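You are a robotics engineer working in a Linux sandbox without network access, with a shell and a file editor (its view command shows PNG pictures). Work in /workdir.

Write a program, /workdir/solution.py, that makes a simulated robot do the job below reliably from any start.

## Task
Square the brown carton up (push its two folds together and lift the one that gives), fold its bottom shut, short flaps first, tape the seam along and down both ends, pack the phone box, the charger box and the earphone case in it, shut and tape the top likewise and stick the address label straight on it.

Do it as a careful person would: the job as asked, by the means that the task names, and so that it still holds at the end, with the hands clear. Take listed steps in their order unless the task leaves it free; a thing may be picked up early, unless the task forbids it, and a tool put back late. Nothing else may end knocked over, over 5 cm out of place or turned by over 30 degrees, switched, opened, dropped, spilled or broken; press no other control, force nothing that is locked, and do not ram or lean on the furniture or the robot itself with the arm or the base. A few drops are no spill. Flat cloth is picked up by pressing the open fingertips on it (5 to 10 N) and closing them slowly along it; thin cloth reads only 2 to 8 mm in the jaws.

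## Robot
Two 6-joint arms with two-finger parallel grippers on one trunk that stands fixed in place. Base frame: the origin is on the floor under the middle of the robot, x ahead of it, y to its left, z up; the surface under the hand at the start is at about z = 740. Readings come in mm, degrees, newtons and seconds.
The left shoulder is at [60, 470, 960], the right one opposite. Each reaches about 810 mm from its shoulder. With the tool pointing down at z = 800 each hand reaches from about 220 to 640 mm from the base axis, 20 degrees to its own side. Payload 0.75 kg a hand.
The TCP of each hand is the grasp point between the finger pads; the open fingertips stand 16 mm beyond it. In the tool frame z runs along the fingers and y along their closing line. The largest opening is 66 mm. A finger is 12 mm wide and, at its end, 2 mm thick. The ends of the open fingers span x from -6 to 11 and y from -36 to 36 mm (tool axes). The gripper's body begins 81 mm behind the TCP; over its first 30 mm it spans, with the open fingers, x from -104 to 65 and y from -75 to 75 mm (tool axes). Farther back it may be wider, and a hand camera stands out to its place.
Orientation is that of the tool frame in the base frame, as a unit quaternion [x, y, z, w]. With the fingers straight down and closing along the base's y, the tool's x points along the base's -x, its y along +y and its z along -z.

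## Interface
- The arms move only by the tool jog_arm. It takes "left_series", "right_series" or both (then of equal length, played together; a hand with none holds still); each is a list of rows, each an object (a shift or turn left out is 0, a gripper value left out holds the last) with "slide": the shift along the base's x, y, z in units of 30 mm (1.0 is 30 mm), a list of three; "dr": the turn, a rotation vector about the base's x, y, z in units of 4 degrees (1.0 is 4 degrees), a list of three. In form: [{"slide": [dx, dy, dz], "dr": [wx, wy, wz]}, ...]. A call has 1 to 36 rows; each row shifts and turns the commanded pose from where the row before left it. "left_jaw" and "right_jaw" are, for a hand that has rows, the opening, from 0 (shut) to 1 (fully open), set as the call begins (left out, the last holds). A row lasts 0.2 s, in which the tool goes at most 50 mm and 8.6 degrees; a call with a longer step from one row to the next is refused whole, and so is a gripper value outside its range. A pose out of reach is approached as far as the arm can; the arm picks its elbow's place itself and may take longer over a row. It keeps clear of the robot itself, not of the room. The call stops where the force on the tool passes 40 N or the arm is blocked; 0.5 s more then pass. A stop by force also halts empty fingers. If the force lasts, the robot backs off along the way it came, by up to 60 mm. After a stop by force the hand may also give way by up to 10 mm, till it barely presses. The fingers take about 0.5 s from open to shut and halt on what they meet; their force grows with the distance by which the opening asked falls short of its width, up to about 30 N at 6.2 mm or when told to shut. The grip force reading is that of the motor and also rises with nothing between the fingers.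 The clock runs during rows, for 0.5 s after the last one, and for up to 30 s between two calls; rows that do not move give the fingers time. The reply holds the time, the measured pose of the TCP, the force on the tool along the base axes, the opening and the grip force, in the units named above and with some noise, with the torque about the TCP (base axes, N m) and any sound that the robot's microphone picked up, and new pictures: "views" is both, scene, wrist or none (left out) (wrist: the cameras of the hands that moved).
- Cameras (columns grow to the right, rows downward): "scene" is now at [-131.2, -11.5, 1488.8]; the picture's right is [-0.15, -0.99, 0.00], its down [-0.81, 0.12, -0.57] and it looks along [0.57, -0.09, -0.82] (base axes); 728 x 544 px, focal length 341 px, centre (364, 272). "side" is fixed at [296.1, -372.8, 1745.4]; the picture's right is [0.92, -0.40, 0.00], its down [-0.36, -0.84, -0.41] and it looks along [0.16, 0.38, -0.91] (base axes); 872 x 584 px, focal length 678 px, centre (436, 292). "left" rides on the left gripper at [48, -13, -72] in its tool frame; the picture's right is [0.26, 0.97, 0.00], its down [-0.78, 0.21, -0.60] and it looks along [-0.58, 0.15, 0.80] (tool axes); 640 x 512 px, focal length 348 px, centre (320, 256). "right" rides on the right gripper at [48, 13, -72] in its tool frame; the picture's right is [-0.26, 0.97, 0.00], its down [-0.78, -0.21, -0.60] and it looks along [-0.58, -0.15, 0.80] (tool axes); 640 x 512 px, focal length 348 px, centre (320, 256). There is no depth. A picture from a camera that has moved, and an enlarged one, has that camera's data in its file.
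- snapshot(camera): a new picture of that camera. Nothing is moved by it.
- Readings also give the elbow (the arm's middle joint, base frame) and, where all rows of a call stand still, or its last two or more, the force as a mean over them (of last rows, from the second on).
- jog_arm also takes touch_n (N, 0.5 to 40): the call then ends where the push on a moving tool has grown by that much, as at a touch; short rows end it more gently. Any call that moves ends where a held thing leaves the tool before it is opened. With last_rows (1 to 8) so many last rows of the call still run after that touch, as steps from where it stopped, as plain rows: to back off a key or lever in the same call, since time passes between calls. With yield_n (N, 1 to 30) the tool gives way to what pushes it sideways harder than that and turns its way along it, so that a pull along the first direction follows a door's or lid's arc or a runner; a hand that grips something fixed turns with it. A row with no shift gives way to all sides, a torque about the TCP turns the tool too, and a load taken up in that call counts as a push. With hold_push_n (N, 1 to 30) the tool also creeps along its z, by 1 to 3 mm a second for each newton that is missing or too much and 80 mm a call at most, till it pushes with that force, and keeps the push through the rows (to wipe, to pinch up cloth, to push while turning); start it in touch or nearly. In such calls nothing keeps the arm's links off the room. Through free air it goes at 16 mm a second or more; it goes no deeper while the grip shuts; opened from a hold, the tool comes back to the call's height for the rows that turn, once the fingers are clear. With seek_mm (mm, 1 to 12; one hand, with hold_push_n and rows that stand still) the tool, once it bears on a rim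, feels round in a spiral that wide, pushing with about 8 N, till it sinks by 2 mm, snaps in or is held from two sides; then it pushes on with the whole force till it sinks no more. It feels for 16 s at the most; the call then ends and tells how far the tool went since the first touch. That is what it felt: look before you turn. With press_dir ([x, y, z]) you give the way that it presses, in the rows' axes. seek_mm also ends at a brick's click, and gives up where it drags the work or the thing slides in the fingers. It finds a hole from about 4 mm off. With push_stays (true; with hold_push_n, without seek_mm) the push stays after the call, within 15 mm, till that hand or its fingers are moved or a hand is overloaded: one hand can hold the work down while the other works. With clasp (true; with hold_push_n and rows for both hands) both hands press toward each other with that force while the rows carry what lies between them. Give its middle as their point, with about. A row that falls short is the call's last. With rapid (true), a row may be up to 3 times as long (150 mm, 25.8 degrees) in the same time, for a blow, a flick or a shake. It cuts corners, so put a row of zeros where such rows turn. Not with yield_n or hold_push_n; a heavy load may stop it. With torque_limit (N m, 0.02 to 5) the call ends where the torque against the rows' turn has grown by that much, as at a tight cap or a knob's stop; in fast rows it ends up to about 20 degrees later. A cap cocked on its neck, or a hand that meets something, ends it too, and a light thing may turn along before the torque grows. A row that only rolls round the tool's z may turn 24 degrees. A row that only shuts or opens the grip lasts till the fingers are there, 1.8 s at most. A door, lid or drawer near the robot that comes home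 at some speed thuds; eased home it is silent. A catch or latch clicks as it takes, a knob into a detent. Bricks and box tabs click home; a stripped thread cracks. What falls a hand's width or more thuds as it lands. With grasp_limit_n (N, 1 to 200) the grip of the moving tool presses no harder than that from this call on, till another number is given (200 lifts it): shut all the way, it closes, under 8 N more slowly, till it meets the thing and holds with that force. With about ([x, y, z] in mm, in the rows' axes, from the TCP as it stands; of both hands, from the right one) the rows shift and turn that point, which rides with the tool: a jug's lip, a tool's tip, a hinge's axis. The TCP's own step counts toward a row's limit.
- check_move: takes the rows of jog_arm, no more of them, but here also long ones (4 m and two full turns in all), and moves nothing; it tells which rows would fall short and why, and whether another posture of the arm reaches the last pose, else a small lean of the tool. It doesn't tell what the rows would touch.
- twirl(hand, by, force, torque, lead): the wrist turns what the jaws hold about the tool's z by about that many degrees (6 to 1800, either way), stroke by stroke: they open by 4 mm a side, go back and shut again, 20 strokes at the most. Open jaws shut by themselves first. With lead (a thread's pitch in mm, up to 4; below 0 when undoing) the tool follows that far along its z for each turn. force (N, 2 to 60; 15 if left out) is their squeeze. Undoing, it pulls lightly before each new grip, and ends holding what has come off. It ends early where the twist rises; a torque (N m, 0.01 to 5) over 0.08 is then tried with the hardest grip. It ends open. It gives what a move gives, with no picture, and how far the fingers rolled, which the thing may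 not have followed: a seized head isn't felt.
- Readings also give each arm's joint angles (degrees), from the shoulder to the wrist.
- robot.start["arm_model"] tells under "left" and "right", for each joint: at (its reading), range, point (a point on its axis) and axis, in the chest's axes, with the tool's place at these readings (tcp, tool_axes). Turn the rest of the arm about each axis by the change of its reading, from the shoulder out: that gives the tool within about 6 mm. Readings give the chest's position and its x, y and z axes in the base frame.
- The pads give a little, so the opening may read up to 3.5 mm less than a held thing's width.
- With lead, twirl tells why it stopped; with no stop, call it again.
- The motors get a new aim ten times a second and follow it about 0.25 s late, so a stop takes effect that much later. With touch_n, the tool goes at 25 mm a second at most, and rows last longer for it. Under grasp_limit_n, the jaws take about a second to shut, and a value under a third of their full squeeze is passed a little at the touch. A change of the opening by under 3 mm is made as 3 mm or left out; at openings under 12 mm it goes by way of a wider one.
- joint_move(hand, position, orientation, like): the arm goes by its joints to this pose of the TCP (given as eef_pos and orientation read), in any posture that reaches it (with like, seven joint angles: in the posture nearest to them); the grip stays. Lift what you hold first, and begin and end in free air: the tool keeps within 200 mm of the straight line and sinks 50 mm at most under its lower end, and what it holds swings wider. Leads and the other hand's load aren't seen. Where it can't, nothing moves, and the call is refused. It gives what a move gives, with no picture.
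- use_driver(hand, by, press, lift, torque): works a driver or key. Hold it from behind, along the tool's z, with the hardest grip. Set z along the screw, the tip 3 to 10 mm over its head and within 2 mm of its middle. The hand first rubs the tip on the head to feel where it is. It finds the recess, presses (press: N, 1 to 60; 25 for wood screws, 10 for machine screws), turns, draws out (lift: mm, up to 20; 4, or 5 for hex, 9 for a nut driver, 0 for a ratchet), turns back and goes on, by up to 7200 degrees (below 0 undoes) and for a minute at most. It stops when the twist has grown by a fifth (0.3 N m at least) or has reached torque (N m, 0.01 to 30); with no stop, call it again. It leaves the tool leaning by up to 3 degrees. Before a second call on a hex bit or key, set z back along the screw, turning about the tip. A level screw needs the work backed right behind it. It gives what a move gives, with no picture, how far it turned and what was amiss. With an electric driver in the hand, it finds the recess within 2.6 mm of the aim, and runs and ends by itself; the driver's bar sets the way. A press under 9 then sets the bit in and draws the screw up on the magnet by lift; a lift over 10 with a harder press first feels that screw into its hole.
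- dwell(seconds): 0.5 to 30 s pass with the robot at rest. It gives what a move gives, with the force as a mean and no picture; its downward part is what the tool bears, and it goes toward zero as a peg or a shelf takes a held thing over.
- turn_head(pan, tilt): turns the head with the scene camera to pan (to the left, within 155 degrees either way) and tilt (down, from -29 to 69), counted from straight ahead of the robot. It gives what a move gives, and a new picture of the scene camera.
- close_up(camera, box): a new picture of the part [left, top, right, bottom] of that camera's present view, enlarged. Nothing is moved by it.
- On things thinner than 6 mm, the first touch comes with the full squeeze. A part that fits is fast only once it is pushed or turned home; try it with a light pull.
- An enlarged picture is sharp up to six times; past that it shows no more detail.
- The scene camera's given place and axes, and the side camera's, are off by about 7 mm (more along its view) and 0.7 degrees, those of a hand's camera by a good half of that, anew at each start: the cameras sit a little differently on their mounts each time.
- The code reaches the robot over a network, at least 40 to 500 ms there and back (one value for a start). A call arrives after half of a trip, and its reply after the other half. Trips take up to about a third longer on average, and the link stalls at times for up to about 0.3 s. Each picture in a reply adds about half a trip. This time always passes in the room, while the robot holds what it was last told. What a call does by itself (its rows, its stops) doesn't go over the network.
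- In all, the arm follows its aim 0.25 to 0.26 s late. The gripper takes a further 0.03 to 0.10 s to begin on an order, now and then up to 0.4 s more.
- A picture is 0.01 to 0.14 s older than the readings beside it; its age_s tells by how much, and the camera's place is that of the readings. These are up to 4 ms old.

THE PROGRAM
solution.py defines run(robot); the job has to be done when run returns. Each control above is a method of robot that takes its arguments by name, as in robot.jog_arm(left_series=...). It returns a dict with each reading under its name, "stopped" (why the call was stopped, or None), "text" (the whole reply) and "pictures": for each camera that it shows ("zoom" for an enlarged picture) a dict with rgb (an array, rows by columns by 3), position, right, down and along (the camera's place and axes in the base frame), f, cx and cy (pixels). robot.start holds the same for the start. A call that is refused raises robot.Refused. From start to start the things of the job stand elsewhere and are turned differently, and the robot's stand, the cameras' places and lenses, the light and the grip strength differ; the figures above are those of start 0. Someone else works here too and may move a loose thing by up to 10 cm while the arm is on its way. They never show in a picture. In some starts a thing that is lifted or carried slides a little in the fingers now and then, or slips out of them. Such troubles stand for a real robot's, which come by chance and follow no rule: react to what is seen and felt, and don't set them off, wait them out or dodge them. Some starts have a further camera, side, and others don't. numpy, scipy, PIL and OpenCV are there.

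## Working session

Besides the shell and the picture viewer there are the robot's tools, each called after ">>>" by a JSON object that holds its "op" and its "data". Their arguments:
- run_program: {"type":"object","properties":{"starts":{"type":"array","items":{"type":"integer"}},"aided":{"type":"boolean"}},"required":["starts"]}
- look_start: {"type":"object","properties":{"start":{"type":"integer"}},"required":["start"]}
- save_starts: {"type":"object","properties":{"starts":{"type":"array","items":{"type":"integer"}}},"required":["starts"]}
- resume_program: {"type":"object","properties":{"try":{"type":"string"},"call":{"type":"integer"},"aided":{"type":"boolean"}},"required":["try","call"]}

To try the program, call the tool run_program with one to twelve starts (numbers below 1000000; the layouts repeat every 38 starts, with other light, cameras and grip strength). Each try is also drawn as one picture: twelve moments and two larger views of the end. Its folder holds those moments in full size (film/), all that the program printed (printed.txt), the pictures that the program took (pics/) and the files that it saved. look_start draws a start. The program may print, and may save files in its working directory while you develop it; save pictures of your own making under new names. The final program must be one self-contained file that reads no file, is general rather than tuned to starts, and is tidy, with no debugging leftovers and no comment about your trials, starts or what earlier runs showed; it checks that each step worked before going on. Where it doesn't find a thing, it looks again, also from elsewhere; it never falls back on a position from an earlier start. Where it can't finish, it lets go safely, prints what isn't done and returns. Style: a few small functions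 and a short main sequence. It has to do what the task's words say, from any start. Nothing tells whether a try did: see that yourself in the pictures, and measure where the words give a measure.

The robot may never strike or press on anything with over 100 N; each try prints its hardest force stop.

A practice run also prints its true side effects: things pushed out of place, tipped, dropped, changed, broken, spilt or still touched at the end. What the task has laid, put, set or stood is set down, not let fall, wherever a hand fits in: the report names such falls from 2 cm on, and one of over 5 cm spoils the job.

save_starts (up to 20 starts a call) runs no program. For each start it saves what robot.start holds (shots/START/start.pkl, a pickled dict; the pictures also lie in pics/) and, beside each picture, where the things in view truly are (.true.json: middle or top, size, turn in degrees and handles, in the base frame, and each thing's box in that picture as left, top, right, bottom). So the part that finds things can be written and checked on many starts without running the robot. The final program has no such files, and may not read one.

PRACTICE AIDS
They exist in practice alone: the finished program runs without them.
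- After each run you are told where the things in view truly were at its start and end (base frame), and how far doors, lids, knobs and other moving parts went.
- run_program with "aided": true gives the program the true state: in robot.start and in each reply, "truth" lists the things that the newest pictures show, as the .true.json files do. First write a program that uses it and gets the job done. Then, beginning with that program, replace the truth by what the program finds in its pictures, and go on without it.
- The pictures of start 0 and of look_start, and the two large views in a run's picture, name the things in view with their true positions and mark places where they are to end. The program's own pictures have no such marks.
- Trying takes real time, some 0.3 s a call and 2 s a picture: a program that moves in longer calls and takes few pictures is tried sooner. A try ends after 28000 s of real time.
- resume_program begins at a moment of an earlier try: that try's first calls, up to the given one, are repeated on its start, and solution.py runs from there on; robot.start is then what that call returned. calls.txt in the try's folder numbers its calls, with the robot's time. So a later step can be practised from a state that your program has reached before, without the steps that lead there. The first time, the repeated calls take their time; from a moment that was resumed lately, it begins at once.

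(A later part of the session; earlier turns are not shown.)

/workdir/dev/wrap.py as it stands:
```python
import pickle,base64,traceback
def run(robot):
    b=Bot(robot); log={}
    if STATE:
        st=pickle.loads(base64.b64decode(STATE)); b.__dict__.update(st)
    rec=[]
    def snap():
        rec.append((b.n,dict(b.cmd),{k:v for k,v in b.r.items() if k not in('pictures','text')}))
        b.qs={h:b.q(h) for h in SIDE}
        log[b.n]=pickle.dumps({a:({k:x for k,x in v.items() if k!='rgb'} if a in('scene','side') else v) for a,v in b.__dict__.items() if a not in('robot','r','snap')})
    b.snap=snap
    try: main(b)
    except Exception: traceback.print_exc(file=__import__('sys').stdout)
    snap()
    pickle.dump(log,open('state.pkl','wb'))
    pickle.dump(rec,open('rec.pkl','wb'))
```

```bash
cd /workdir && sed -n 340,408p src/core.py; cat src/tape.py
```

```text
            except Trouble:
                break
            route = [a + (b - a) * s for a, b in zip(stops, stops[1:])
                     for s in np.linspace(0, 1, 2 + int(np.abs((b - a) / vec(4, 4, 4, 7, 7, 8)).max()))[1:]]
            routes.append((min(map(room, route)), route))
            if routes[-1][0] > min(25, room(arm.goal) - 2, room(end) - 2):
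                break
        return max(routes, key=lambda route: route[0])[1]

    def swing(self, poses, jaws=None):
        """Takes the arms through free air to their poses, {arm: pose}."""
        routes = {arm: self.route(arm, pose, max(arm.width, (jaws or {}).get(arm, 0))) for arm, pose in poses.items()}
        rows = max(map(len, routes.values()))
        self.play({arm: [(route[min(row, len(route) - 1)], ZERO) for row in range(rows)] for arm, route in routes.items()}, jaws)

    def play(self, tracks, jaws=None, **options):
        """Sends rows that lead the arms through their tracks of (joint angles, force)."""
        series = {arm: [] for arm in tracks}
        for steps in zip(*tracks.values()):
            aims = {arm: arm.lead_to(*step) for arm, step in zip(tracks, steps)}
            parts = max(row_count(arm.aim, aim, 48, 8.3) for arm, aim in aims.items())
            for arm, aim in aims.items():
                series[arm] += parts * [{'slide': list((aim.p - arm.aim.p) / 30 / parts),
                                         'dr': list(turn_between(arm.aim.R, aim.R) / 4 / parts)}]
                arm.aim = aim
        options.update({arm.name + '_jaw': float(np.clip(mm / 66, 0, 1)) for arm, mm in (jaws or {}).items()})
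        for first in range(0, max(map(len, series.values())), 36):
            reply = self.call('jog_arm', **{arm.name + '_series': rows[first:first + 36]
                                            for arm, rows in series.items()}, **options)
            emptied = [arm for arm in self.arms if arm.load and arm.width < 10]
            if reply['stopped'] or emptied or 'out of reach' in reply['text']:
                for arm in self.arms if reply['stopped'] else tracks:
                    self.restart(arm)
                if emptied or 'left the tool' in (reply['stopped'] or ''):
                    for arm in self.arms:
                        arm.release()
                    raise Dropped('something slipped out of a hand')
                raise Trouble(reply['stopped'] or 'an arm was in its own way or the other one\'s')

    def settle(self, *arms, within=1.5):
        """Corrects what the arms, in free air, are off by."""
        for _ in range(3):
            off = [arm for arm in arms if norm(arm.lag()) > within]
            if not off:
                break
            for arm in off:
                arm.learn()
            self.play({arm: [(arm.goal, arm.force)] for arm in off})

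    def reach(self, paths, **options):
        self.move(paths, **options)
        self.settle(*paths)

    def feel(self, ways, most=30):
        """Edges the arms on the way they came, {arm: direction}, until each is held up; tells whether all were."""
        trails = {arm: [arm.pose.p @ way] for arm, way in ways.items()}
        for _ in range(int(most / 3)):
            self.move({arm: shifted(arm.target, 3 * ways[arm], arm.force) for arm in trails})
            for arm, trail in list(trails.items()):
                trail.append(arm.pose.p @ ways[arm])
                if len(trail) > 2 and trail[-1] - trail[-3] < 2.2:
                    del trails[arm]
            if not trails:
                return True
        return False

    def grip(self, arm, opening, **options):
        """Sets the opening in mm and gives the fingers time."""
        self.play({arm: [(arm.goal, arm.force)] * 4}, {arm: opening}, **options)
# ---------------------------------------------------------------- taping

GUN_WEIGHT, ROLLER, LEG = 5.0, 12.0, 52.0
GUN_GRIP, GUN_TAIL, GUN_LEAN = GUN_HANDLE + 48 * X, GUN_HANDLE - 24 * X, 41
GUN_BALLS = [(vec(-8, 8, 0), 32), (GUN_HUB, 60)]
END_WALL = LONG / 2 + CARD + ROLLER


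def raised_gun(gun, angle):
    """The gun with its handle raised by angle and swung round, its roller still on the table."""
    R = turn(Z, 0.6 * angle) @ gun.R @ turn(Y, angle)
    return Pose(gun.p + gun.R[:, 0] * -1.4 * angle + Z * (8 * sin(angle) + GUN_HEIGHT * (cos(angle) - 1)), R)


def on_handle(gun, lean, flip=1, roll=0):
    """The fingertips round the gun's handle, with the hand tipped back by lean."""
    R = gun.R @ turn(X, roll) @ frame(X * sin(lean) - Z * cos(lean), y=-Y * flip)
    return Pose(gun.p + gun.R @ (GUN_GRIP - 3 * Z) + R @ FINGERTIPS.p, R)


def backed_off(pose, distance):
    return shifted(pose, -distance * pose.R[:, 2])


def first_reachable(arm, paths):
    """The first of some paths that the arm can come in to and follow; None if there is none."""
    return next((path for path in paths if all(map(arm.reaches, [backed_off(path[0], 75), backed_off(path[0], 40), *path]))), None)


def gun_lift(arm, gun):
    """The fingertips' path from round the handle of the lying gun till it stands steeply, if the arm has one.

    Held out flat, the gun would droop in the jaws; this way it turns in them only till the hand's angle suits the stroke.
    """
    return first_reachable(arm, ([on_handle(raised_gun(gun, angle), min(lean + angle, GUN_LEAN), roll=roll) for angle in range(0, 71, 10)]
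                                 for roll, lean in product((0, 4), (30, 26, 22, 34))))


def grip_gun(rig, pose):
    """Shuts the right hand on the handle of the lying gun; tells whether it has it."""
    hand = rig.right
    rig.swing({hand: backed_off(pose, 75)}, jaws={hand: 60})
    rig.reach({hand: backed_off(pose, 40)})
    rig.reach({hand: pose}, speed=15)
    rig.grip(hand, 0); rig.show('gripped',hand)
    if abs(hand.width - 21) < 6:
        rig.scene.gun = None
        return True
    let_go_of_gun(rig, rig.scene.gun)
    return False


def let_go_of_gun(rig, gun):
    hand, rig.scene.gun = rig.right, gun
    hand.release()
    rig.grip(hand, 60)
    rig.move({hand: backed_off(hand.target, 75)})


def slide_gun(rig, goal):
    """Slides the lying gun along the table by its handle."""
    stops = [blend(rig.scene.gun, goal, part) for part in np.linspace(0, 1, 7)]
    path = first_reachable(rig.right, ([on_handle(stop, lean, flip) for stop in stops] for flip in (-1, 1) for lean in (10, 25, 40, -10)))
    if not path:
        raise Trouble('the tape gun is out of reach')
    if grip_gun(rig, path[0]):
        rig.move({rig.right: path + [shifted(path[-1], ZERO, unit(path[-1].p - path[-2].p))]}, speed=10); hsee(rig,'slid')
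        let_go_of_gun(rig, goal)


def handier(arm, gun):
    """The nearest way for the gun to lie from which the arm can well lift it."""
    def shifted_round(back, twist):
        return Pose(gun.p - back * X, turn(Z, twist) @ gun.R)

    for back, twist in sorted(product((0, 40, 80, 120), range(0, 50, 4)), key=lambda option: option[0] + 2 * option[1]):
        if gun_lift(arm, shifted_round(back, twist)) and gun_lift(arm, shifted_round(back - 10, twist - 5)):
            return shifted_round(back, twist)
    raise Trouble('the tape gun is out of reach')


def take_gun(rig):
    """Picks the tape gun up; gives how it lay, and the path along which it was raised."""
    hand, scene = rig.right, rig.scene
    for _ in range(6):
        hub = scene.gun.p + scene.gun.R @ GUN_HUB
        ahead = turn(Z, 28) @ -hand.homeward(hub)
        rig.swing({hand: hand.raised(Pose(hub + 28 * ahead, leaning(-ahead, 28, x=ahead)), 160)}, jaws={hand: 66})
        if confirm(rig, hand, 'tape gun', hub, scene.gun.R[:, 0]):
            gun, path = scene.gun, gun_lift(hand, scene.gun)
            scene.gun_home = scene.gun_home or gun
            if not path:
                slide_gun(rig, handier(hand, gun))
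            elif grip_gun(rig, path[0]):
                rig.move({hand: path}, speed=10)
                hand.hold(shifted(raised_gun(gun, 70), -hand.lag()), GUN_WEIGHT, GUN_BALLS)
                return gun, path
        find(rig, 'tape gun', hub)
    raise Trouble('the tape gun cannot be picked up')


def carrying(low, high):
    """The gun's path between standing on the table and hanging beside the carton, on which it stays too steep to droop."""
    sweep = (yaw_of(high.R[:, 2]) - yaw_of(low.R[:, 2])) % 360
    turned = high._replace(R=turn(Z, -sweep) @ high.R)
    return [Pose(at_height(low.p + (high.p - low.p) * part ** 1.5, ramp(part, 0, low.p[2], 0.1, low.p[2] + 35, 0.7, high.p[2])),
                 turn(Z, sweep * part) @ blend(low, turned, part).R) for part in np.linspace(0, 1, 11)]


def return_gun(rig, gun, path, high):
    hand = rig.right
    rig.move({hand: carrying(shifted(hand.holding_at(path[-1]), 5 * Z), high)[::-1]})
    hand.release()
    rig.move({hand: path[::-1]}, speed=10, rest=2)
    let_go_of_gun(rig, gun)


def hoisting(gun, flip, lean, drag):
    """The fingertips' path from round the tail of the lying gun till it stands on its roller, pivoting in the jaws."""
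    def fingertips(angle):
        R = leaning(-along, lean * max(0, 1 - angle / 88), y=cross(Z, along) * flip)
        edge = tail + along * (length - drag * min(1, angle / 32))
        return Pose(edge + turn(cross(Z, along), angle) @ (24 * Z - length * along) + R @ FINGERTIPS.p, R)

    along, tail, length = level(yaw_of(gun.R[:, 0])), at_height(gun.p + gun.R @ GUN_TAIL, TABLE), ROLLER - GUN_TAIL[0]
    return [fingertips(angle) for angle in range(0, 97, 8)]


def plan_hoist(rig, gun, flip):
    hand, others = rig.right, [rig.scene.carton, *rig.scene.feeder, *rig.scene.goods.values()]
    paths = (hoisting(gun, flip, lean, drag) for drag in range(0, 241, 40) for lean in (25, 10, 38, -5, -20))
    return first_reachable(hand, (path for path in paths if all(hand.clearance(pose, others, 60) > 5 for pose in path)))


def hoist_gun(rig, goal):
    """Lets the gun hang from its tail, and lays it down again, the right side up."""
    hand, gun = rig.right, rig.scene.gun
    plans = ((plan_hoist(rig, gun, flip), plan_hoist(rig, goal, flip * round(gun.R[2, 2]))) for flip in (1, -1))
    up, down = next(filter(all, plans), (None, None))
    if not up:
        raise Trouble('the tape gun has fallen out of reach')
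    if grip_gun(rig, up[0]):
        hand.hold(hand.pose, GUN_WEIGHT, [(190 * Z, 60)])
        rig.move({hand: up + [shifted(up[-1], 25 * Z)]}, speed=12); hsee(rig,'up')
        rig.swing({hand: shifted(down[-1], 25 * Z)}); hsee(rig,'over')
        rig.move({hand: down[::-1]}, speed=12, rest=2); hsee(rig,'down')
        let_go_of_gun(rig, goal)


def bring_gun_home(rig):
    """Sees to it that the gun, if it was taken, lies as it did."""
    for _ in range(6):
        home = rig.scene.gun_home
        if not home:
            return
        gun = find_fallen_gun(rig)
        turned = norm(turn_between(gun.R, home.R))
        if norm(gun.p + gun.R @ GUN_HUB - home.p - home.R @ GUN_HUB) < 20 and turned < 10:
            rig.scene.gun_home = None
        else:
            (slide_gun if turned < 55 else hoist_gun)(rig, home)
    raise Trouble('the tape gun cannot be laid back')


def slipped(gun, values):
    """The held gun's pose after it has turned about the place where it is gripped, and slid."""
    R = gun.R @ rotation(values[:3])
    return Pose(gun.p + gun.R @ (GUN_GRIP + values[3:]) - R @ GUN_GRIP, R)


def match_gun(views, gun):
    """How far the gun has turned and slid from this pose; its roll, which shows best, is matched first."""
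    def model(values, eye):
        return gun_at(slipped(gun, values), eye)

    def with_roll_in_place(droop):
        values = np.r_[droop * Y, ZERO]
        scores = agreement(views, model, values, 4, slides @ gun.R.T)
        return Match(values + np.r_[ZERO, slides[scores.argmax()]], scores.max())

    slides = np.array(list(product(steps(16, 4), steps(12, 4), steps(12, 4))))
    guesses = sorted(map(with_roll_in_place, range(-12, 31, 3)), key=lambda guess: -guess.score)
    return max((refine(views, model, guess.values, vec(2, 5, 2, 6, 4, 4)) for guess in guesses[:4]), key=lambda match: match.score)


def sight_gun(rig):
    """Looks how the gun sits in the hand: it droops as it is lifted, and may slide."""
    hand = rig.right
    for _ in range(3):
        views = [look_at(rig, rig.head, hand.pose.p + hand.pose.R @ GUN_HUB, 200), look(rig, rig.left.camera)]
        match = match_gun(views, hand.pose)
        if match.score > SURE['held gun']:
            hand.hold(slipped(hand.pose, match.values), GUN_WEIGHT, GUN_BALLS)
            return
    raise Trouble('the tape gun is not in the hand')


def beside_seam(box):
    """The left hand's shut fingers on the far long flap, clear of the gun."""
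    far = cross(box.along, Z)
    toward = unit(far + 0.7 * box.along)
    return Pose(box.top + far * 52 + box.along * 20 + 6 * Z, leaning(toward, 45, x=toward))


class Stroke:
    """The roller's run over a carton: up one end wall, along the seam and down the other."""

    def __init__(self, rig, box, press):
        self.rig, self.press, self.aside, self.stop = rig, press, 0.0, None
        self.axes = np.c_[box.along, cross(Z, box.along), Z]
        self.origin = box.top + Z * CARD / 2

    def pose(self, along, up, tilt, ahead=0.0, down=0.0):
        """The roller this far along the seam and above the shut flaps, the handle tilted forward, pressing."""
        R = self.axes @ frame(Y, x=-Z * cos(tilt) - X * sin(tilt))
        return Pose(self.origin + self.axes @ vec(along, self.aside, up), R, self.axes @ vec(ahead, 0, -down))

    def place(self):
        """Where the roller is: along the seam, across it and above the flaps."""
        return (self.rig.right.pose.p - self.origin) @ self.axes

    def go(self, *stops):
        """Moves through some stops; tells what was heard."""
        self.rig.heard.clear()
        self.stop = stops[-1]
        self.rig.move({self.rig.right: [self.pose(*stop) for stop in stops]}, speed=10); gsee(self.rig,np.round(stops[-1]),self.rig.scene.box)
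        return self.rig.heard

    def roll(self, along):
        """Rolls on along the top; the roller runs where it points, so it is steered back to the seam."""
        self.aside = float(np.clip(self.aside - 0.7 * self.place()[1], -18, 18))
        self.go((along, ROLLER, ramp(along, -95, -25, -50, 0, 20, 15, 100, 42), 1, self.press))

    def lay(self, *places):
        for along in places:
            self.origin = self.origin + Z * 0.8 * (self.place()[2] - ROLLER)
            self.roll(along)

    def climb(self):
        """Lays the first leg, rolls over the edge and lays half of the seam."""
        press = 0.85 * self.press
        self.go((-150, 15, -24), (-END_WALL - 27, -LEG, -40), (-END_WALL - 15, -LEG, -46))
        self.rig.settle(self.rig.right)
        self.go((-END_WALL, -LEG, -46), (-END_WALL, -LEG, -46, press))
        self.origin = self.origin + self.axes[:, 0] * (self.place()[0] + END_WALL)
        self.go((-END_WALL, -25, -44, press), (-END_WALL, -8, -35, press))
        wall = self.place()[0]
        for up in range(-2, 26, 3):
            self.go((-END_WALL, up, -35, ramp(up, -2, press, 4, 5)))
            if self.place()[0] > wall + 9:
                break
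        self.lay(*(along for along in (-95, -70, -45, -15) if along > self.place()[0]))

    def finish(self):
        """Rolls on till the roller drops over the far edge, lays the second leg and cuts the tape."""
        press = 0.85 * self.press
        self.lay(15, 45, 72, 95)
        for along in range(101, 170, 6):
            self.roll(along)
            if self.place()[2] < ROLLER - 7:
                break
        self.aside = 0.0
        self.go((END_WALL + 5, -4, 48, 0, 1), (END_WALL + 3, -18, 53))
        self.go((END_WALL, -18, 53, -press, 1))
        wall = self.place()[0]
        self.go((wall, -LEG, 53, -press))
        for tilt in range(46, 28, -4):
            if 'snap' in self.go((wall, -LEG, tilt, -press)):
                break

    def leave(self):
        """Takes the roller off the carton and up."""
        if self.stop:
            (along, _, up), tilt = self.place(), self.stop[2]
            out = math.copysign(1, along)
            if up < 0:
                self.go((along + 10 * out, up, tilt), (along + 26 * out, up, 32 * out), (along + 24 * out, 0, 30 * out))
            self.go((along, 42, 0.45 * tilt))


def tape_seam(rig, press):
    """Tapes the seam that the left hand holds shut, and lays the gun back."""
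    (left, right), box = rig.arms, rig.scene.box
    stroke = Stroke(rig, box, press)
    gun, path = take_gun(rig)
    beside = stroke.pose(-150, 36, -12)
    try:
        rig.move({right: carrying(right.target, beside)})
        sight_gun(rig)
        stroke.climb()
        press_on(rig, beside_seam(box), 0)
        stroke.finish()
    finally:
        if right.load:
            stroke.leave()
            rig.move({left: shifted(left.target, 80 * Z)})
            rig.retire(left)
            return_gun(rig, gun, path, beside)


def tape_marks(view, points, across):
    """By how much the colour just beside each of the points differs from that of the card farther out, on both sides."""
    rows = np.array([[point + across * aside for aside in (-13, 13, -36, 36)] for point in points])
    shades = cv2.GaussianBlur(np.log(view.rgb + np.float32(12)), (0, 0), 2)
    shades = cv2.remap(shades, np.float32(view.pixels(rows)), None, cv2.INTER_LINEAR)
    return np.linalg.norm(shades[:, :2] - shades[:, 2:], axis=-1).min(1) * view.shows(rows).all(1)


def is_taped(rig):
    """Looks whether tape lies along the shut seam, where glare may hide it from one side, and down both ends."""
    box = find_box(rig, rig.scene.box._replace(flaps=SHUT, taped=True))
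    seam, across = [box.top + box.along * x for x in steps(100, 13)], cross(Z, box.along)
    on_seam, on_ends = tape_marks(look_at(rig, rig.head, box.top, 150), seam, across), []
    for arm in rig.arms:
        end = box.top + box.along * arm.side * (LONG / 2 + CARD)
        rig.swing({arm: arm.camera.aiming(end + unit(box.along * arm.side + arm.homeward(end)) * 170 + 110 * Z, end - 25 * Z)}, jaws={arm: 66})
        view = look(rig, arm.camera)
        on_seam = np.maximum(on_seam, tape_marks(view, seam, across))
        on_ends.extend(tape_marks(view, [end - Z * depth for depth in (14, 23, 32)], across))
        rig.retire(arm)
    pr('   tape',on_seam.min()*100,np.array(on_ends)*100)
    return min(*on_seam, *on_ends) > 0.16


def seal(rig, fold):
    """Shuts the upper flaps, which fold gets ready, and tapes them."""
    def shut_by():
        return min(rig.scene.box.flaps[1::2])

    presses = [12, 11, 9]
    while shut_by() < 76 or not is_taped(rig):
        if not presses:
            raise Trouble('the tape does not stick')
        if rig.scene.box.taped:
            find_box(rig, rig.scene.box._replace(taped=False))
        if shut_by() < 45:
            fold(rig)
        elif shut_by() < 76:
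            push_long_flaps(rig, *rig.arms)
        hold_shut(rig)
        tape_seam(rig, presses.pop())
        bring_gun_home(rig)
```

```bash
cd /workdir && cat src/job.py src/scene.py; cat x/g1.py x/m1.py x/wrap.py x/util.py mk.py
```

```text
# ---------------------------------------------------------------- the job

def let_go(rig):
    """Sets down what the hands still hold, and draws them back from what they touch."""
    for arm in rig.arms:
        with suppress(Trouble):
            if arm.load:
                rig.feel({arm: -Z}, most=arm.pose.p[2] - TABLE)
        arm.release()
        with suppress(Trouble):
            rig.move({arm: arm.pose}, jaws={arm: max(30, arm.width + 12)}, rest=3, grasp_limit_n=200)
            if arm.pose.p[2] < TABLE + 260:
                rig.move({arm: arm.raised(shifted(arm.pose, -45 * arm.pose.R[:, 2]), 40)}, speed=15)
    with suppress(Trouble):
        rig.retire()


def look_again(rig):
    """Finds the carton after trouble, and brings the tape gun back if it was dropped."""
    scene = rig.scene
    if scene.box:
        find_box(rig, scene.box._replace(taped=False))
    elif scene.carton:
        find_loose_carton(rig)
        for name in STOWAGE:
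            find(rig, name, scene.goods[name].centre if name in scene.goods else None)
    bring_gun_home(rig)


def attempt(rig, step):
    """Tells whether a step worked; after trouble it is taken up again from what is then seen."""
    for retry in range(4):
        try:
            if retry:
                look_again(rig)
            step(rig)
            return True
        except Trouble as trouble:
            print(f'Trouble: {trouble}'); dev_trouble(rig,trouble)
            let_go(rig)
    return False


STEPS = {
    'calibrate the arms': calibrate,
    'find the things': survey,
    'square the carton up': square_up,
    'shut and tape its bottom': lambda rig: seal(rig, fold_bottom),
    'turn it over': turn_over,
    **{f'pack the {name}': partial(pack_good, name=name) for name in STOWAGE},
    'shut and tape its top': lambda rig: seal(rig, fold_top),
    'stick the label on': stick_label,
}


def run(robot):
    rig = Rig(robot)
    for done, step in enumerate(STEPS.values()):
        if not attempt(rig, step):
            print('Not done: ' + ', '.join(list(STEPS)[done:]))
            return
    print('The carton is packed, taped and labelled.')
# ---------------------------------------------------------------- where things are

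# A standing carton: the middle of its upper rim, at the height of the long flaps' hinges, the way of its seam,
# how far it is off square, how far its upper flaps are folded in, from the side that the seam points to on, and whether tape holds them.
Box = namedtuple('Box', 'top along skew flaps taped', defaults=(0.0, UPRIGHT, False))
# A lying carton: the middle of its lower right edge, the way to its left fold, and how far it is open.
Tube = namedtuple('Tube', 'corner along opening')
SURE = {'phone box': 0.33, 'charger box': 0.33, 'earphone case': 0.28, 'label': 0.33, 'tape gun': 0.3, 'held gun': 0.2,
        'fallen gun': 0.25, 'carton': 0.26}


class Scene:
    """Where the things of the job were last seen."""

    def __init__(self):
        self.edge = self.mat = self.carton = self.tube = self.box = self.gun = self.gun_home = self.label = None
        self.goods, self.misses = {}, []

    @property
    def feeder(self):
        return [self.label, Thing(self.label.centre + 26 * self.label.along, self.label.along, (120, 122, 75))] if self.label else []

    def obstacles(self):
        gun = self.gun and Thing(at_height(self.gun.p + self.gun.R @ vec(-141, 51, 0), TABLE), self.gun.R[:, 0], (307, 125, 58))
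        return [thing for thing in (self.carton, gun, *self.feeder, *self.goods.values()) if thing]

    def note(self, name, values):
        centre, along = vec(*values[:2], TABLE), level(values[2])
        if name == 'tape gun':
            self.gun = lying_gun(GUN_HUB, *values)
        elif name == 'label':
            self.label = Thing(centre, along, SIZES[name])
        else:
            self.goods[name] = Thing(centre, along, SIZES[name])

    def note_tube(self, x, y, yaw, opening):
        along, overhang, height = level(yaw), SHORT * cos(opening), SHORT * sin(opening) + 2 * CARD
        self.box, self.tube = None, Tube(vec(x, y, TABLE) + along * (overhang - LONG / 2), along, opening)
        self.carton = Thing(vec(x, y, TABLE) + along * overhang / 2, along, (LONG + abs(overhang), WALL + 2 * FLAP, height))

    def note_box(self, box):
        rise, spread = FLAP * cos(min(map(abs, box.flaps))), -FLAP * sin(min(0, *box.flaps))
        self.box, self.carton = box, Thing(at_height(box.top, TABLE), box.along, (LONG + 8, SHORT + 8 + 2 * spread, box.top[2] - TABLE + rise + 2))


def make_sure(rig, name, point, radius, match_in):
    """Looks, if need be again and from elsewhere, till the views give a good match; gives its values."""
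    for views in views_of(rig, point, radius):
        match = match_in(views)
        if match.score > SURE[name]:
            return match.values
    raise Trouble(f'the {name} is nowhere to be seen')


def find(rig, name, near=None):
    """Finds a good, the label or the tape gun: near a place, or else wherever such a thing may lie."""
    def look_within(middle, reach):
        rig.scene.note(name, make_sure(rig, name, vec(*middle, TABLE + 30), max(reach) + 110,
                                       lambda views: search(views, KINDS[name], vec(*middle, 0), reach, swing)))

    *area, swing = {'label': ((610, 110), (170, 200), 50), 'tape gun': ((520, -500), (170, 170), 50)}.get(name, ((450, 10), (220, 290), 90))
    if near is not None:
        with suppress(Trouble):
            return look_within(near[:2], (125, 125))
    look_within(*area)


def find_fallen_gun(rig):
    """Finds the tape gun where it belongs, or else by its handle, whichever way round and up it has come to lie."""
    def model(values, eye):
        return gun_at(lying_gun(GUN_HANDLE, *values), eye)

    def match_in(views):
        views = [view.without(rig.scene.carton) for view in views]
        x, y, yaw = search(views, HANDLE, middle, (230, 300), 90).values
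        options = [(vec(x, y, yaw + about, upturned), 36, 8) for about, upturned in product((0, 180), (0, 1))] + [(at_home, 70, 35)]
        return max((locate(views, model, [guess], (reach, reach), swing, 5, 2, vec(10, 10, 5, 0.1)) for guess, reach, swing in options),
                   key=lambda match: match.score)

    home, middle = rig.scene.gun_home, vec(460, -370, 0)
    at_home = vec(*(home.p + home.R @ GUN_HANDLE)[:2], yaw_of(home.R[:, 0]), 0)
    rig.scene.gun = lying_gun(GUN_HANDLE, *make_sure(rig, 'fallen gun', middle + TABLE * Z, 400, match_in))
    return rig.scene.gun


def confirm(rig, arm, name, centre, along):
    """Looks from a hand at a thing that it is about to take; tells whether it is still there, and notes just where."""
    views = [look(rig, arm.camera)]
    match = locate(views, KINDS[name].model, [vec(*centre[:2], yaw_of(along))], (10, 10), 8, 4, 1)
    if match.score > 0.7 * SURE[name]:
        rig.scene.note(name, match.values)
    return match.score > 0.7 * SURE[name]


def match_flat(views):
    values, score = locate(views, LYING, [vec(420, -240, 90)], (190, 210), 110, 10, 5)
    return Match(np.r_[values, 2], score)


def roof_of(tube):
    """The middle of the lying carton's upper wall."""
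    return tube.corner + tube.along * (LONG / 2 - SHORT * cos(tube.opening)) + Z * (SHORT * sin(tube.opening) + 1.5 * CARD)


def match_tube(views, tube, reach, swing):
    """The best match of the lying carton, however far it is open, within reach and swing of where it is expected."""
    spread = vec(10, 10, 5, 8)
    guesses = [vec(*roof_of(tube._replace(opening=opening))[:2], yaw_of(tube.along), opening) for opening in (2, 30, 55, 88)]
    values = locate(views, LYING, guesses, reach, swing, 8, 1, spread).values
    return refine(views, LYING, tune(views, LYING, values, 3, np.arange(2, 110, 3)), spread)


def find_flat(rig):
    rig.scene.note_tube(*make_sure(rig, 'carton', vec(430, -170, TABLE), 400, match_flat))


def find_tube(rig):
    tube = rig.scene.tube
    rig.scene.note_tube(*make_sure(rig, 'carton', tube.corner + 35 * tube.along + 60 * Z, 290, lambda views: match_tube(views, tube, (45, 70), 16)))


def match_box(views, box, reach, swing, skews=(0,)):
    """The best match of the standing carton, within reach and swing of where it is expected."""
    model, spread = BOTTOM_UP if box.top[2] > TABLE + WALL + FLAP / 2 else TOP_UP, vec(10, 10, 5, 5, 8, 8, 8, 8)
    guesses = [vec(*box.top[:2], yaw_of(box.along), box.skew + skew, *box.flaps) for skew in skews]
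    values = locate(views, model, guesses, (reach, reach), swing, 7, 2, spread).values
    expected = refine(views, model, values, spread)
    if box.taped:
        return expected
    long, short = np.arange(-42, 91, 4), np.arange(-10, 103, 4)
    for index, options in ((3, values[3] + steps(9, 3)), (5, long), (7, long), (4, short), (6, short)):
        if index % 2 or min(values[5::2]) < 70:
            values = tune(views, model, values, index, options)
    return max(expected, refine(views, model, values, spread), key=lambda match: match.score)


def find_box(rig, box, reach=28, swing=12):
    """Finds the standing carton, which is expected as given."""
    def match_in(views):
        match = match_box(views, box, reach, swing)
        return match if match.score > 0.31 else max(match, match_box(views, box, 120, 35, (-7, 0, 7)), key=lambda match: match.score)

    x, y, yaw, skew, *flaps = make_sure(rig, 'carton', box.top - 20 * Z, 190 + reach, match_in)
    rig.scene.note_box(Box(vec(x, y, box.top[2]), level(yaw), skew, tuple(flaps), box.taped))
    return rig.scene.box


def find_loose_carton(rig):
    """Finds the carton, whose flaps are still straight, whether it lies flat, lies open or stands."""
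    def match_in(views):
        return max(match_flat(views), match_tube(views, Tube(middle - 35 * Y, Y, 2), (130, 150), 45), match_box(views, box, 130, 90, (-7, 0, 7)),
                   key=lambda match: match.score)

    middle = vec(410, -170, TABLE)
    box = Box(middle + vec(0, 50, FLAP + WALL), level(125))
    x, y, yaw, *more = make_sure(rig, 'carton', middle + 60 * Z, 400, match_in)
    if len(more) == 1:
        rig.scene.note_tube(x, y, yaw, *more)
    else:
        rig.scene.note_box(Box(vec(x, y, box.top[2]), level(yaw), more[0], tuple(more[1:])))


def survey(rig):
    rig.retire()
    rig.scene.edge, rig.scene.mat = bare_wood(look(rig, rig.head))
    for name in KINDS:
        find(rig, name)
    find_flat(rig)
def main(b):
    if 'DRY' in globals(): return
    tape_seam(b,9); bring_gun_home(b); print(is_taped(b))
def main(b): job(b)
np.set_printoptions(precision=1,suppress=True,linewidth=220)
class DevRig(Rig):
    def __init__(s,robot):
        s.T={}; s.n=0; s.log={}; s.rec=[]; s.dev={}; s.gauge=ZERO; s.last=None
        Rig.__init__(s,robot)
    def read(s,r):
        if 'left_width' in r: s.r={k:v for k,v in r.items() if k not in('pictures','truth')}
        for t in r.get('truth') or []: s.T[t['name'].replace('brown carton ','')]=t
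        for l in r['text'].split('\n'):
            if l.startswith('heard'): s.dev.setdefault('news',[]).append(l[7:])
            if l.startswith('heard') and 'rip' not in l or 'out of reach' in l: print('TEXT',s.n,l[:200])
        if r.get('stopped'): print('STOP',s.n,r['stopped'][:110])
        return Rig.read(s,r)
    def snap(s):
        f=io.BytesIO(); Pk(f).dump({a:v for a,v in s.__dict__.items() if a not in('robot','log','rec','last')}); s.log[s.n]=f.getvalue()
    def call(s,c,**k):
        if c!='jog_arm': s.snap()
        s.n+=1; r=Rig.call(s,c,**k)
        s.rec.append((s.n,[(a.goal,a.joints,a.aim,a.force,a.way,a.leads) for a in s.arms]))
        return r
    def play(s,*a,**k):
        s.snap(); Rig.play(s,*a,**k)
    def F(s,a): return vec(*s.r[a.name+'_wrist_force'])
    def show(s,tag='',*arms):
        if 'DRY' not in globals(): pr(' ',s.n,tag,*[x for a in arms or s.arms for x in(a.name[0],a.pose.p,'lag',a.lag(),s.F(a),a.width)])
    def zoom(s,P,h): 
        if 'DRY' not in globals(): look_at(s,s.head,P,h)
class Pk(pickle.Pickler):
    def persistent_id(s,o): return o.shape if isinstance(o,np.ndarray) and o.ndim==3 and o.size>1e5 else None
class Unp(pickle.Unpickler):
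    def persistent_load(s,shape): return np.broadcast_to(np.uint8(0),shape)
    def find_class(s,m,n): return globals()[n] if m.split('.')[0] not in('numpy','builtins','collections','copyreg') else super().find_class(m,n)
def run(robot):
    import types
    sys.modules.setdefault(Arm.__module__,types.ModuleType(Arm.__module__))
    for k,v in list(globals().items()):
        if isinstance(v,type) and v.__module__==Arm.__module__: setattr(sys.modules[Arm.__module__],k,v)
    b=DevRig(robot); DEV[:]=[b]
    if STATE:
        b.__dict__.update(Unp(io.BytesIO(base64.b64decode(STATE))).load())
        for k,v in Scene().__dict__.items(): b.scene.__dict__.setdefault(k,v)
        if b.scene.gun_home is b.scene.gun: b.scene.gun_home=None
    out=sys.stdout
    if 'DRY' not in globals(): sys.stdout=open('log.txt','w',buffering=1)
    try: main(b)
    except Exception as e:
        if 'DRY' in globals(): raise
        print('FAIL',b.n,repr(e)[:120],where(e)); b.show('end')
    sys.stdout=out
    if 'DRY' not in globals():
        b.snap(); pickle.dump(b.log,open('state.pkl','wb')); pickle.dump(b.rec,open('rec.pkl','wb'))
        L=open('log.txt').read().split('\n'); print('\n'.join(L[-30:] if STATE else [l for l in L if l.startswith(('FAIL','STOP','RETRY'))]+L[-3:]))
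def where(e): return ' < '.join(f'{f.name}:{f.lineno}' for f in traceback.extract_tb(e.__traceback__)[:0:-1] if f.name not in('<lambda>','play','call','steps_of','main'))
from scipy.optimize import least_squares
import pickle,base64,traceback,sys,io,time
DEV=[]
def tv(x): return np.array(x,float)
def fmt(x):
    if isinstance(x,(np.ndarray,tuple,list)): return '['+' '.join(fmt(v) for v in x)+']'
    return str(round(x)) if isinstance(x,(float,np.floating)) else str(x)
def pr(*a): print(' '.join(map(fmt,a)))
def true_flat(b):
    w=b.T['back wall']; a=level(yaw_of(w['axis'])-90)
    return at_height(tv(w['centre'])+a*75,TABLE),a
def true_box(b):
    c=b.T['brown carton']; f=tv(c['centre']); t=level(c['yaw']); th=b.T['left wall']['now']
    w=cross(Z,t); s=np.sign((tv(b.T['back wall']['centre'])-f)@w)
    m=f+s*w*76.6*sin(th)+t*75*cos(th)
    if t@(b.scene.box.along if b.scene.box else vec(-.3,1,0))<0: t=-t
    return at_height(m,TABLE),t,cross(Z,t)
def true_flaps(b):
    c,t,w=true_box(b); end='bottom' if b.T['left bottom flap']['pivot'][2]>b.T['left top flap']['pivot'][2] else 'top'
    F=[b.T[f'{h} {end} flap'] for h in('left','right','front','back') if f'{h} {end} flap' in b.T]
    return [max(F,key=lambda f:unit(at_height(tv(f['pivot'])-c,0))@d)['now'] for d in(t,w,-t,-w)]
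def flaps(b,tag='',*a):
    if 'DRY' in globals() or not b.T: return
    c,t,w=true_box(b); pr(' ',b.n,tag,true_flaps(b),'th',b.T['left wall']['now'],(c+b.gauge)[:2],yaw_of(t),*a,*[x for a in b.arms if a.pose.p[2]<1000 for x in(a.name[0],np.c_[t,w,Z].T@a.lag(),norm(b.F(a)))])
TN={'label':'address label','tape gun':'blue tape gun'}
def true_thing(T,k):
    t=T[TN.get(k,k)]; L,W,H=t['size']; return Thing(at_height(t['centre'],TABLE),level(t['yaw']+90*(W>L)),SIZES.get(k))
def true_scene(T):
    class B: pass
    B.T=T; lead=T.get('yellow test lead',{'centre':[325,386]})['centre']; s=Scene(); s.edge,s.mat=max(235,lead[0]-90),lead[1]-121
    s.goods={k:true_thing(T,k) for k in STOWAGE}; s.label=true_thing(T,'label'); s.carton=Thing(*true_flat(B),(370,248,12))
    g=T.get('blue tape gun',{'centre':[470,-500,769],'yaw':0}); G=turn(Z,g['yaw']); s.note_tube(*(s.carton.centre-75*s.carton.along)[:2],yaw_of(s.carton.along),2); s.gun=Pose(tv(g['centre'])+G@vec(141.5,-50.5,0),G)
    return s
def true_gun(b,G0):
    t=b.T['blue tape gun']; c=tv(t['centre']); h=tv(t['handles'][0])
    def res(w):
        G=Rotation.from_rotvec(w).as_matrix()@G0; hz=math.hypot(G[0,0],G[1,0])
        return np.r_[c+G@vec(-93.8,-16.9,0)-h,2*(math.degrees(math.acos(np.clip(G[2,2],-1,1)))-t['tilt']),2*hz*wrap(yaw_of(G[:,0])-t['yaw']),w*10]
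    G=Rotation.from_rotvec(least_squares(res,np.zeros(3)).x).as_matrix()@G0
    return Pose(c+G@vec(141.5,-50.5,0)+b.gauge,G)
def gsee(b,tag,box,end=None):
    if 'DRY' in globals() or not b.T: return
    h=b.right; g=true_gun(b,h.pose.R); c,t,w=true_box(b); B=np.c_[t,w,Z]; c=c+b.gauge; c0=b.dev.setdefault(round(box.top[2]),c)
    pr(' ',b.n,tag,'r',B.T@(g.p-at_height(c,box.top[2]+2)),'al',yaw_of((-g.R[2,0],-g.R[:,0]@t)),'lag',B.T@h.lag(),'box',(B.T@(c-c0))[:2],' '.join(b.dev.pop('news',[])))
def fsee(b,tag):
    if 'DRY' in globals() or not b.T: return
    c=b.T['brown carton']; pr(' ',b.n,tag,tv(c['centre']),c['yaw'],c['tilt'],*[x for a in b.arms for x in (a.name[0],a.lag(),b.F(a),a.width)])
def psee(b,tag,name,box,arm):
    if 'DRY' in globals() or not b.T: return
    g=b.T[name]; c,t,w=true_box(b); B=np.c_[t,-w,Z]
    pr(' ',b.n,tag,name[:5],B.T@(tv(g['centre'])-c+TABLE*Z),'tilt',g['tilt'],'box',(B.T@(c+b.gauge-box.top))[:2],true_flaps(b),'lag',B.T@arm.lag(),arm.width)
def lsee(b,tag):
    if 'DRY' in globals() or not b.T: return
    t=b.T['address label']; L=b.left; c,a,w=true_box(b); B=np.c_[a,w,Z]
    pr(' ',b.n,tag,B.T@(tv(t['centre'])-c+TABLE*Z),'yaw',wrap(t['yaw']+90-yaw_of(a),180),'tilt',t['tilt'],t['foot_top_z'],'lag',L.lag(),L.width,*b.dev.pop('news',[]))
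def hsee(b,tag):
    if 'DRY' in globals() or not b.T: return
    g=b.T['blue tape gun']; h=b.right; pr(' ',b.n,tag,tv(g['centre']),g['yaw'],g['tilt'],tv(g['handles'][0]),'hand',h.pose.p,h.lag(),b.F(h),h.width)
def inlook(b,k,v,c):
    if 'DRY' not in globals(): pr(' ',b.n,'inside',k,v.shot.camera.name,c*1000); keep(b,'in',[v],args=(b.scene.box,))
def packed(v):
    s=v.shot; return dict(s.picture,rgb=cv2.imencode('.png',v.rgb)[1],cam=s.camera.name,joints=s.joints,width=s.width,limbs=s.limbs)
def keep(b,tag,views,**k):
    if 'DRY' not in globals(): pickle.dump(dict(k,views=[packed(v) for v in views],T=dict(b.T),gauge=b.gauge,errors={c.name:c.errors for c in(b.head,b.left.camera,b.right.camera)}),open(f'v{b.n:03d}_{tag}.pkl','wb'))
def hook(f):
    name=f.__name__[1:]; old=globals()[name]; globals()[name]=lambda *a,**k:f(old,*a,**k)
if 'DRY' not in globals():
    @hook
    def _refine(old,views,*a,**k):
        m=old(views,*a,**k); b=DEV[0]
        if b.last is None or b.last[0] is not views or m.score>b.last[1].score or len(m.values)==8: b.last=views,m
        return m
    @hook
    def _match_gun(old,views,gun):
        m=old(views,gun); b=DEV[0]; e=[]
        if b.T:
            f=slipped(gun,m.values); g=true_gun(b,f.R); c,t,_=true_box(b); R=turn(Z,wrap(yaw_of(b.scene.box.along)-yaw_of(t))); g=Pose(at_height(b.scene.box.top,TABLE)+R@(g.p-b.gauge-c),R@g.R); e=['e',g.R.T@(f.p-g.p)]
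            keep(b,'gun',views,args=(gun,g,0))
        pr(b.n,'gun',m.values,m.score*100,*e); return m
    def thing_err(b,k):
        s=b.scene; t=s.label if k=='label' else s.goods.get(k) or Thing(s.gun.p-s.gun.R@vec(141.5,-50.5,0),s.gun.R[:,0],0)
        if TN.get(k,k) not in b.T: return ''
        g=true_thing(b.T,k); e=at_height(t.centre-g.centre,0)
        if k=='phone box' and not b.gauge.any(): b.gauge=e; pr('gauge',e)
        return np.r_[(e-b.gauge)[:2],wrap(yaw_of(t.along)-yaw_of(g.along),180)]
    @hook
    def _find(old,b,k,near=None):
        try: old(b,k,near)
        except Trouble: keep(b,k[:4],b.last[0]); raise
        e=thing_err(b,k); vs,m=b.last
        if len(e) and abs(e).max()>4 or len(vs)>1 or m.score<SURE[k]+.06: pr(b.n,'find',k,e,m.score*100,len(vs)); keep(b,k[:4],vs)
    @hook
    def _confirm(old,b,arm,k,*a):
        r=old(b,arm,k,*a); pr(b.n,'confirm',k[:4],arm.name[0],r,thing_err(b,k),b.last[1].score*100); keep(b,'c'+k[:4],b.last[0],args=a); return r
    @hook
    def _find_fallen_gun(old,b):
        try: g=old(b)
        finally: keep(b,'fallen',b.last[0],args=(b.scene.carton,))
        t=b.T.get('blue tape gun'); pr(b.n,'fallen',g.p+g.R@GUN_HANDLE,yaw_of(g.R[:,0]),g.R[2,2],*([tv(t['handles'][0]),t['yaw'],t['tilt']] if t else [])); return g
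    @hook
    def _find_loose_carton(old,b):
        try: old(b)
        finally: keep(b,'loose',b.last[0])
        pr(b.n,'loose',b.scene.box or b.scene.tube)
    @hook
    def _tape_marks(old,view,*a): keep(DEV[0],'tape',[view],args=a); return old(view,*a)
    @hook
    def _find_flat(old,b):
        old(b); f=b.scene.carton; pr(b.n,'flat',f.centre[:2],yaw_of(f.along),b.last[1].score*100,*(['e',(f.centre-true_flat(b)[0]-b.gauge)[:2],wrap(yaw_of(f.along)-yaw_of(true_flat(b)[1]))] if b.T else [])); return f
    @hook
    def _find_tube(old,b):
        t=b.scene.tube
        try: old(b); r=b.scene.tube
        finally: keep(b,'tube',b.last[0],args=(t,))
        c=b.T.get('brown carton'); pr(b.n,'tube',r[0][:2],yaw_of(r[1]),r[2],b.last[1].score*100,*(['true',b.T['left wall']['now']] if c else [])); return r
    @hook
    def _match_box(old,views,box,*a,**k):
        m=old(views,box,*a,**k); b=DEV[0]; v=m.values; keep(b,'box',views,args=(box,*a)); e=[]
        if b.T: c,t,w=true_box(b); e=['e',(v[:2]-(c+b.gauge)[:2]),wrap(v[2]-yaw_of(t)),'th',b.T['left wall']['now'],v[4:]-true_flaps(b)]
        pr(b.n,'box',v[:2],v[2],v[3],v[4:],m.score*100,*e); return m
def steps_of(b,*fs):
    for f in fs:
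        if 'DRY' not in globals(): print(f'== {b.n} {f.__name__} {b.r["time"]:.0f}s')
        f(b)
def dev_trouble(b,e):
    if 'DRY' in globals(): raise e
    print('RETRY',b.n,str(e)[:60],where(e)); b.show('at')
def job(b,first=0,last=99):
    for name,step in list(STEPS.items())[first:last]:
        if 'DRY' not in globals(): print(f'== {b.n} {name} {b.r["time"]:.0f}s')
        if not attempt(b,step): print('FAIL',b.n,name); return
#!/usr/bin/env python3
# mk.py [run:call] experiment.py : all of src/ + x/util.py + experiment + harness
import sys,pickle,base64,glob,py_compile,os
os.chdir('/workdir'); a=sys.argv[1:]; st=''
if ':' in a[0]:
    r,c=a.pop(0).split(':'); r,_,s=r.partition('_'); d=glob.glob(f'runs/{int(r):03d}_start{s or "*"}')[0]
    log=pickle.load(open(d+'/state.pkl','rb')); c=int(c) if c else max(log)
    st=base64.b64encode(log[c]).decode(); print(d,c)
src=[f'src/{n}.py' for n in open('src/ORDER').read().split()]
open('solution.py','w').write(''.join(open(f).read()+'\n' for f in src+['x/util.py']+a)+f'STATE={st!r}\n'+open('x/wrap.py').read())
py_compile.compile('solution.py',doraise=True)
os.system('python3 dry.py')
```

```bash
cd /workdir && ./mk.py 127_1:246 x/g1.py
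```

```text
dry 25 ok 246
runs/127_start1 246
```

>>> {"op": "resume_program", "data": {"try": "127_start1", "call": 246, "aided": true}}

```text
start 1: the program ran to its end; ended at 764 s after 25 calls; force stops 1, the hardest at 40 N; side effects: post carton back bottom is still touched; post carton front bottom is still touched; post gun is still touched; picture: runs/129_start1/film.png
truly, at the start (base frame, mm): brown carton middle [386.0, -165.0, 742.0], turned -80.0 degrees; phone box middle [320.0, 109.0, 757.0], turned -91.0 degrees; brown carton inside top [344.0, -172.0, 818.0], turned -80.0 degrees; charger box middle [411.0, 189.0, 757.0], turned 90.0 degrees; earphone case middle [487.0, 89.0, 752.0], turned 59.0 degrees; address label middle [611.0, 140.0, 815.0], turned -71.0 degrees; brown carton left bottom flap middle [299.0, -144.0, 748.0], turned to 0.0 degrees (shut 90.0, open 0.0); brown carton left wall middle [380.0, -130.0, 748.0], turned to 2.0 degrees (shut 90.0, open 0.0); brown carton front bottom flap middle [301.0, -180.0, 742.0], turned to 0.0 degrees (shut 90.0, open 0.0); brown carton left top flap middle [461.0, -116.0, 748.0], turned to 0.0 degrees (shut 90.0, open 0.0); brown carton front top flap middle [471.0, -150.0, 742.0], turned to 0.0 degrees (shut 90.0, open 0.0); brown carton back bottom flap middle [327.0, -327.0, 751.0], turned to 0.0 degrees (shut 90.0, open 0.0); brown carton back wall middle [412.0, -313.0, 751.0], turned to 178.0 degrees (shut 90.0, open 0.0); brown carton back top flap middle [497.0, -298.0, 751.0], turned to 0.0 degrees (shut 90.0, open 0.0); yellow test lead middle [325.0, 386.0, 743.0]; label feeder middle [635.0, 148.0, 777.0], turned -71.0 degrees
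truly, at the end (base frame, mm): brown carton middle [430.0, -60.0, 864.0], turned 135.0 degrees; phone box middle [578.0, -145.0, 757.0], turned -90.0 degrees; brown carton inside top [376.0, -114.0, 906.0], turned 135.0 degrees; charger box middle [411.0, 189.0, 757.0], turned 90.0 degrees; earphone case middle [490.0, 110.0, 752.0], turned 90.0 degrees; address label middle [611.0, 140.0, 815.0], turned -71.0 degrees; brown carton right bottom flap middle [320.0, -61.0, 905.0], turned to 95.0 degrees (shut 90.0, open 0.0); blue tape gun middle [433.0, -532.0, 839.0], turned 32.0 degrees; brown carton back bottom flap middle [344.0, -137.0, 915.0], turned to 86.1 degrees (shut 90.0, open 0.0); brown carton right wall middle [294.0, -33.0, 864.0], turned to 87.4 degrees (shut 90.0, open 0.0); brown carton front bottom flap middle [403.0, -87.0, 915.0], turned to 85.2 degrees (shut 90.0, open 0.0); brown carton back wall middle [317.0, -164.0, 864.0], turned to 92.6 degrees (shut 90.0, open 0.0); brown carton left bottom flap middle [427.0, -163.0, 907.0], turned to 92.1 degrees (shut 90.0, open 0.0); brown carton right top flap middle [294.0, -33.0, 782.0], turned to -0.0 degrees (shut 90.0, open 0.0); brown carton back top flap middle [318.0, -163.0, 778.0], turned to 1.8 degrees (shut 90.0, open 0.0); brown carton front top flap middle [430.0, -60.0, 778.0], turned to -0.1 degrees (shut 90.0, open 0.0)
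truly, parts that move: brown carton left bottom flap turns from 90 (shut) to 0 (open) degrees: 0 at the start, 0 to 151.7 on the way, 92.1 at the end; brown carton left wall turns from 90 (shut) to 0 (open) degrees: 2 at the start, 2 to 135 on the way, 87.4 at the end; brown carton front bottom flap turns from 90 (shut) to 0 (open) degrees: 0 at the start, -5.5 to 90.4 on the way, 85.2 at the end; brown carton left top flap turns from 90 (shut) to 0 (open) degrees: 0 at the start, 0 to 0 on the way, 0 at the end; brown carton front top flap turns from 90 (shut) to 0 (open) degrees: 0 at the start, -0.9 to 2.5 on the way, -0.1 at the end; brown carton back bottom flap turns from 90 (shut) to 0 (open) degrees: 0 at the start, -19.5 to 90.5 on the way, 86.1 at the end; brown carton back wall turns from 90 (shut) to 0 (open) degrees: 178 at the start, 45 to 178 on the way, 92.6 at the end; brown carton back top flap turns from 90 (shut) to 0 (open) degrees: 0 at the start, -0.9 to 2.5 on the way, 1.8 at the end
248 confirm tape r True [3 2 0] 28
  255 gripped r [447 -479 750] lag [-1 0 0] [-5 1 4] 22
  256 slid [467 -529 769] 7 0 [376 -557 769] hand [428 -552 750] [-3 -2 0] [-6 4 2] 22
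262 confirm tape r True [3 1 0] 34
  270 gripped r [434 -553 753] lag [-2 1 0] [-4 1 4] 22
STOP 271 stopped in row 17 (right hand): the force on the tool passed its limit at 40 N (the readings are from after th
FAIL 271 Trouble('stopped in row 17 (right hand): the force on the tool passed its limit at 40 N (the readings are from after the move:329 < take_gun:1800 < tape_seam:1990
  271 end l [332 -69 920] lag [0 0 0] [0 0 4] 66 r [411 -567 841] lag [0 0 0] [3 0 -1] 22
```

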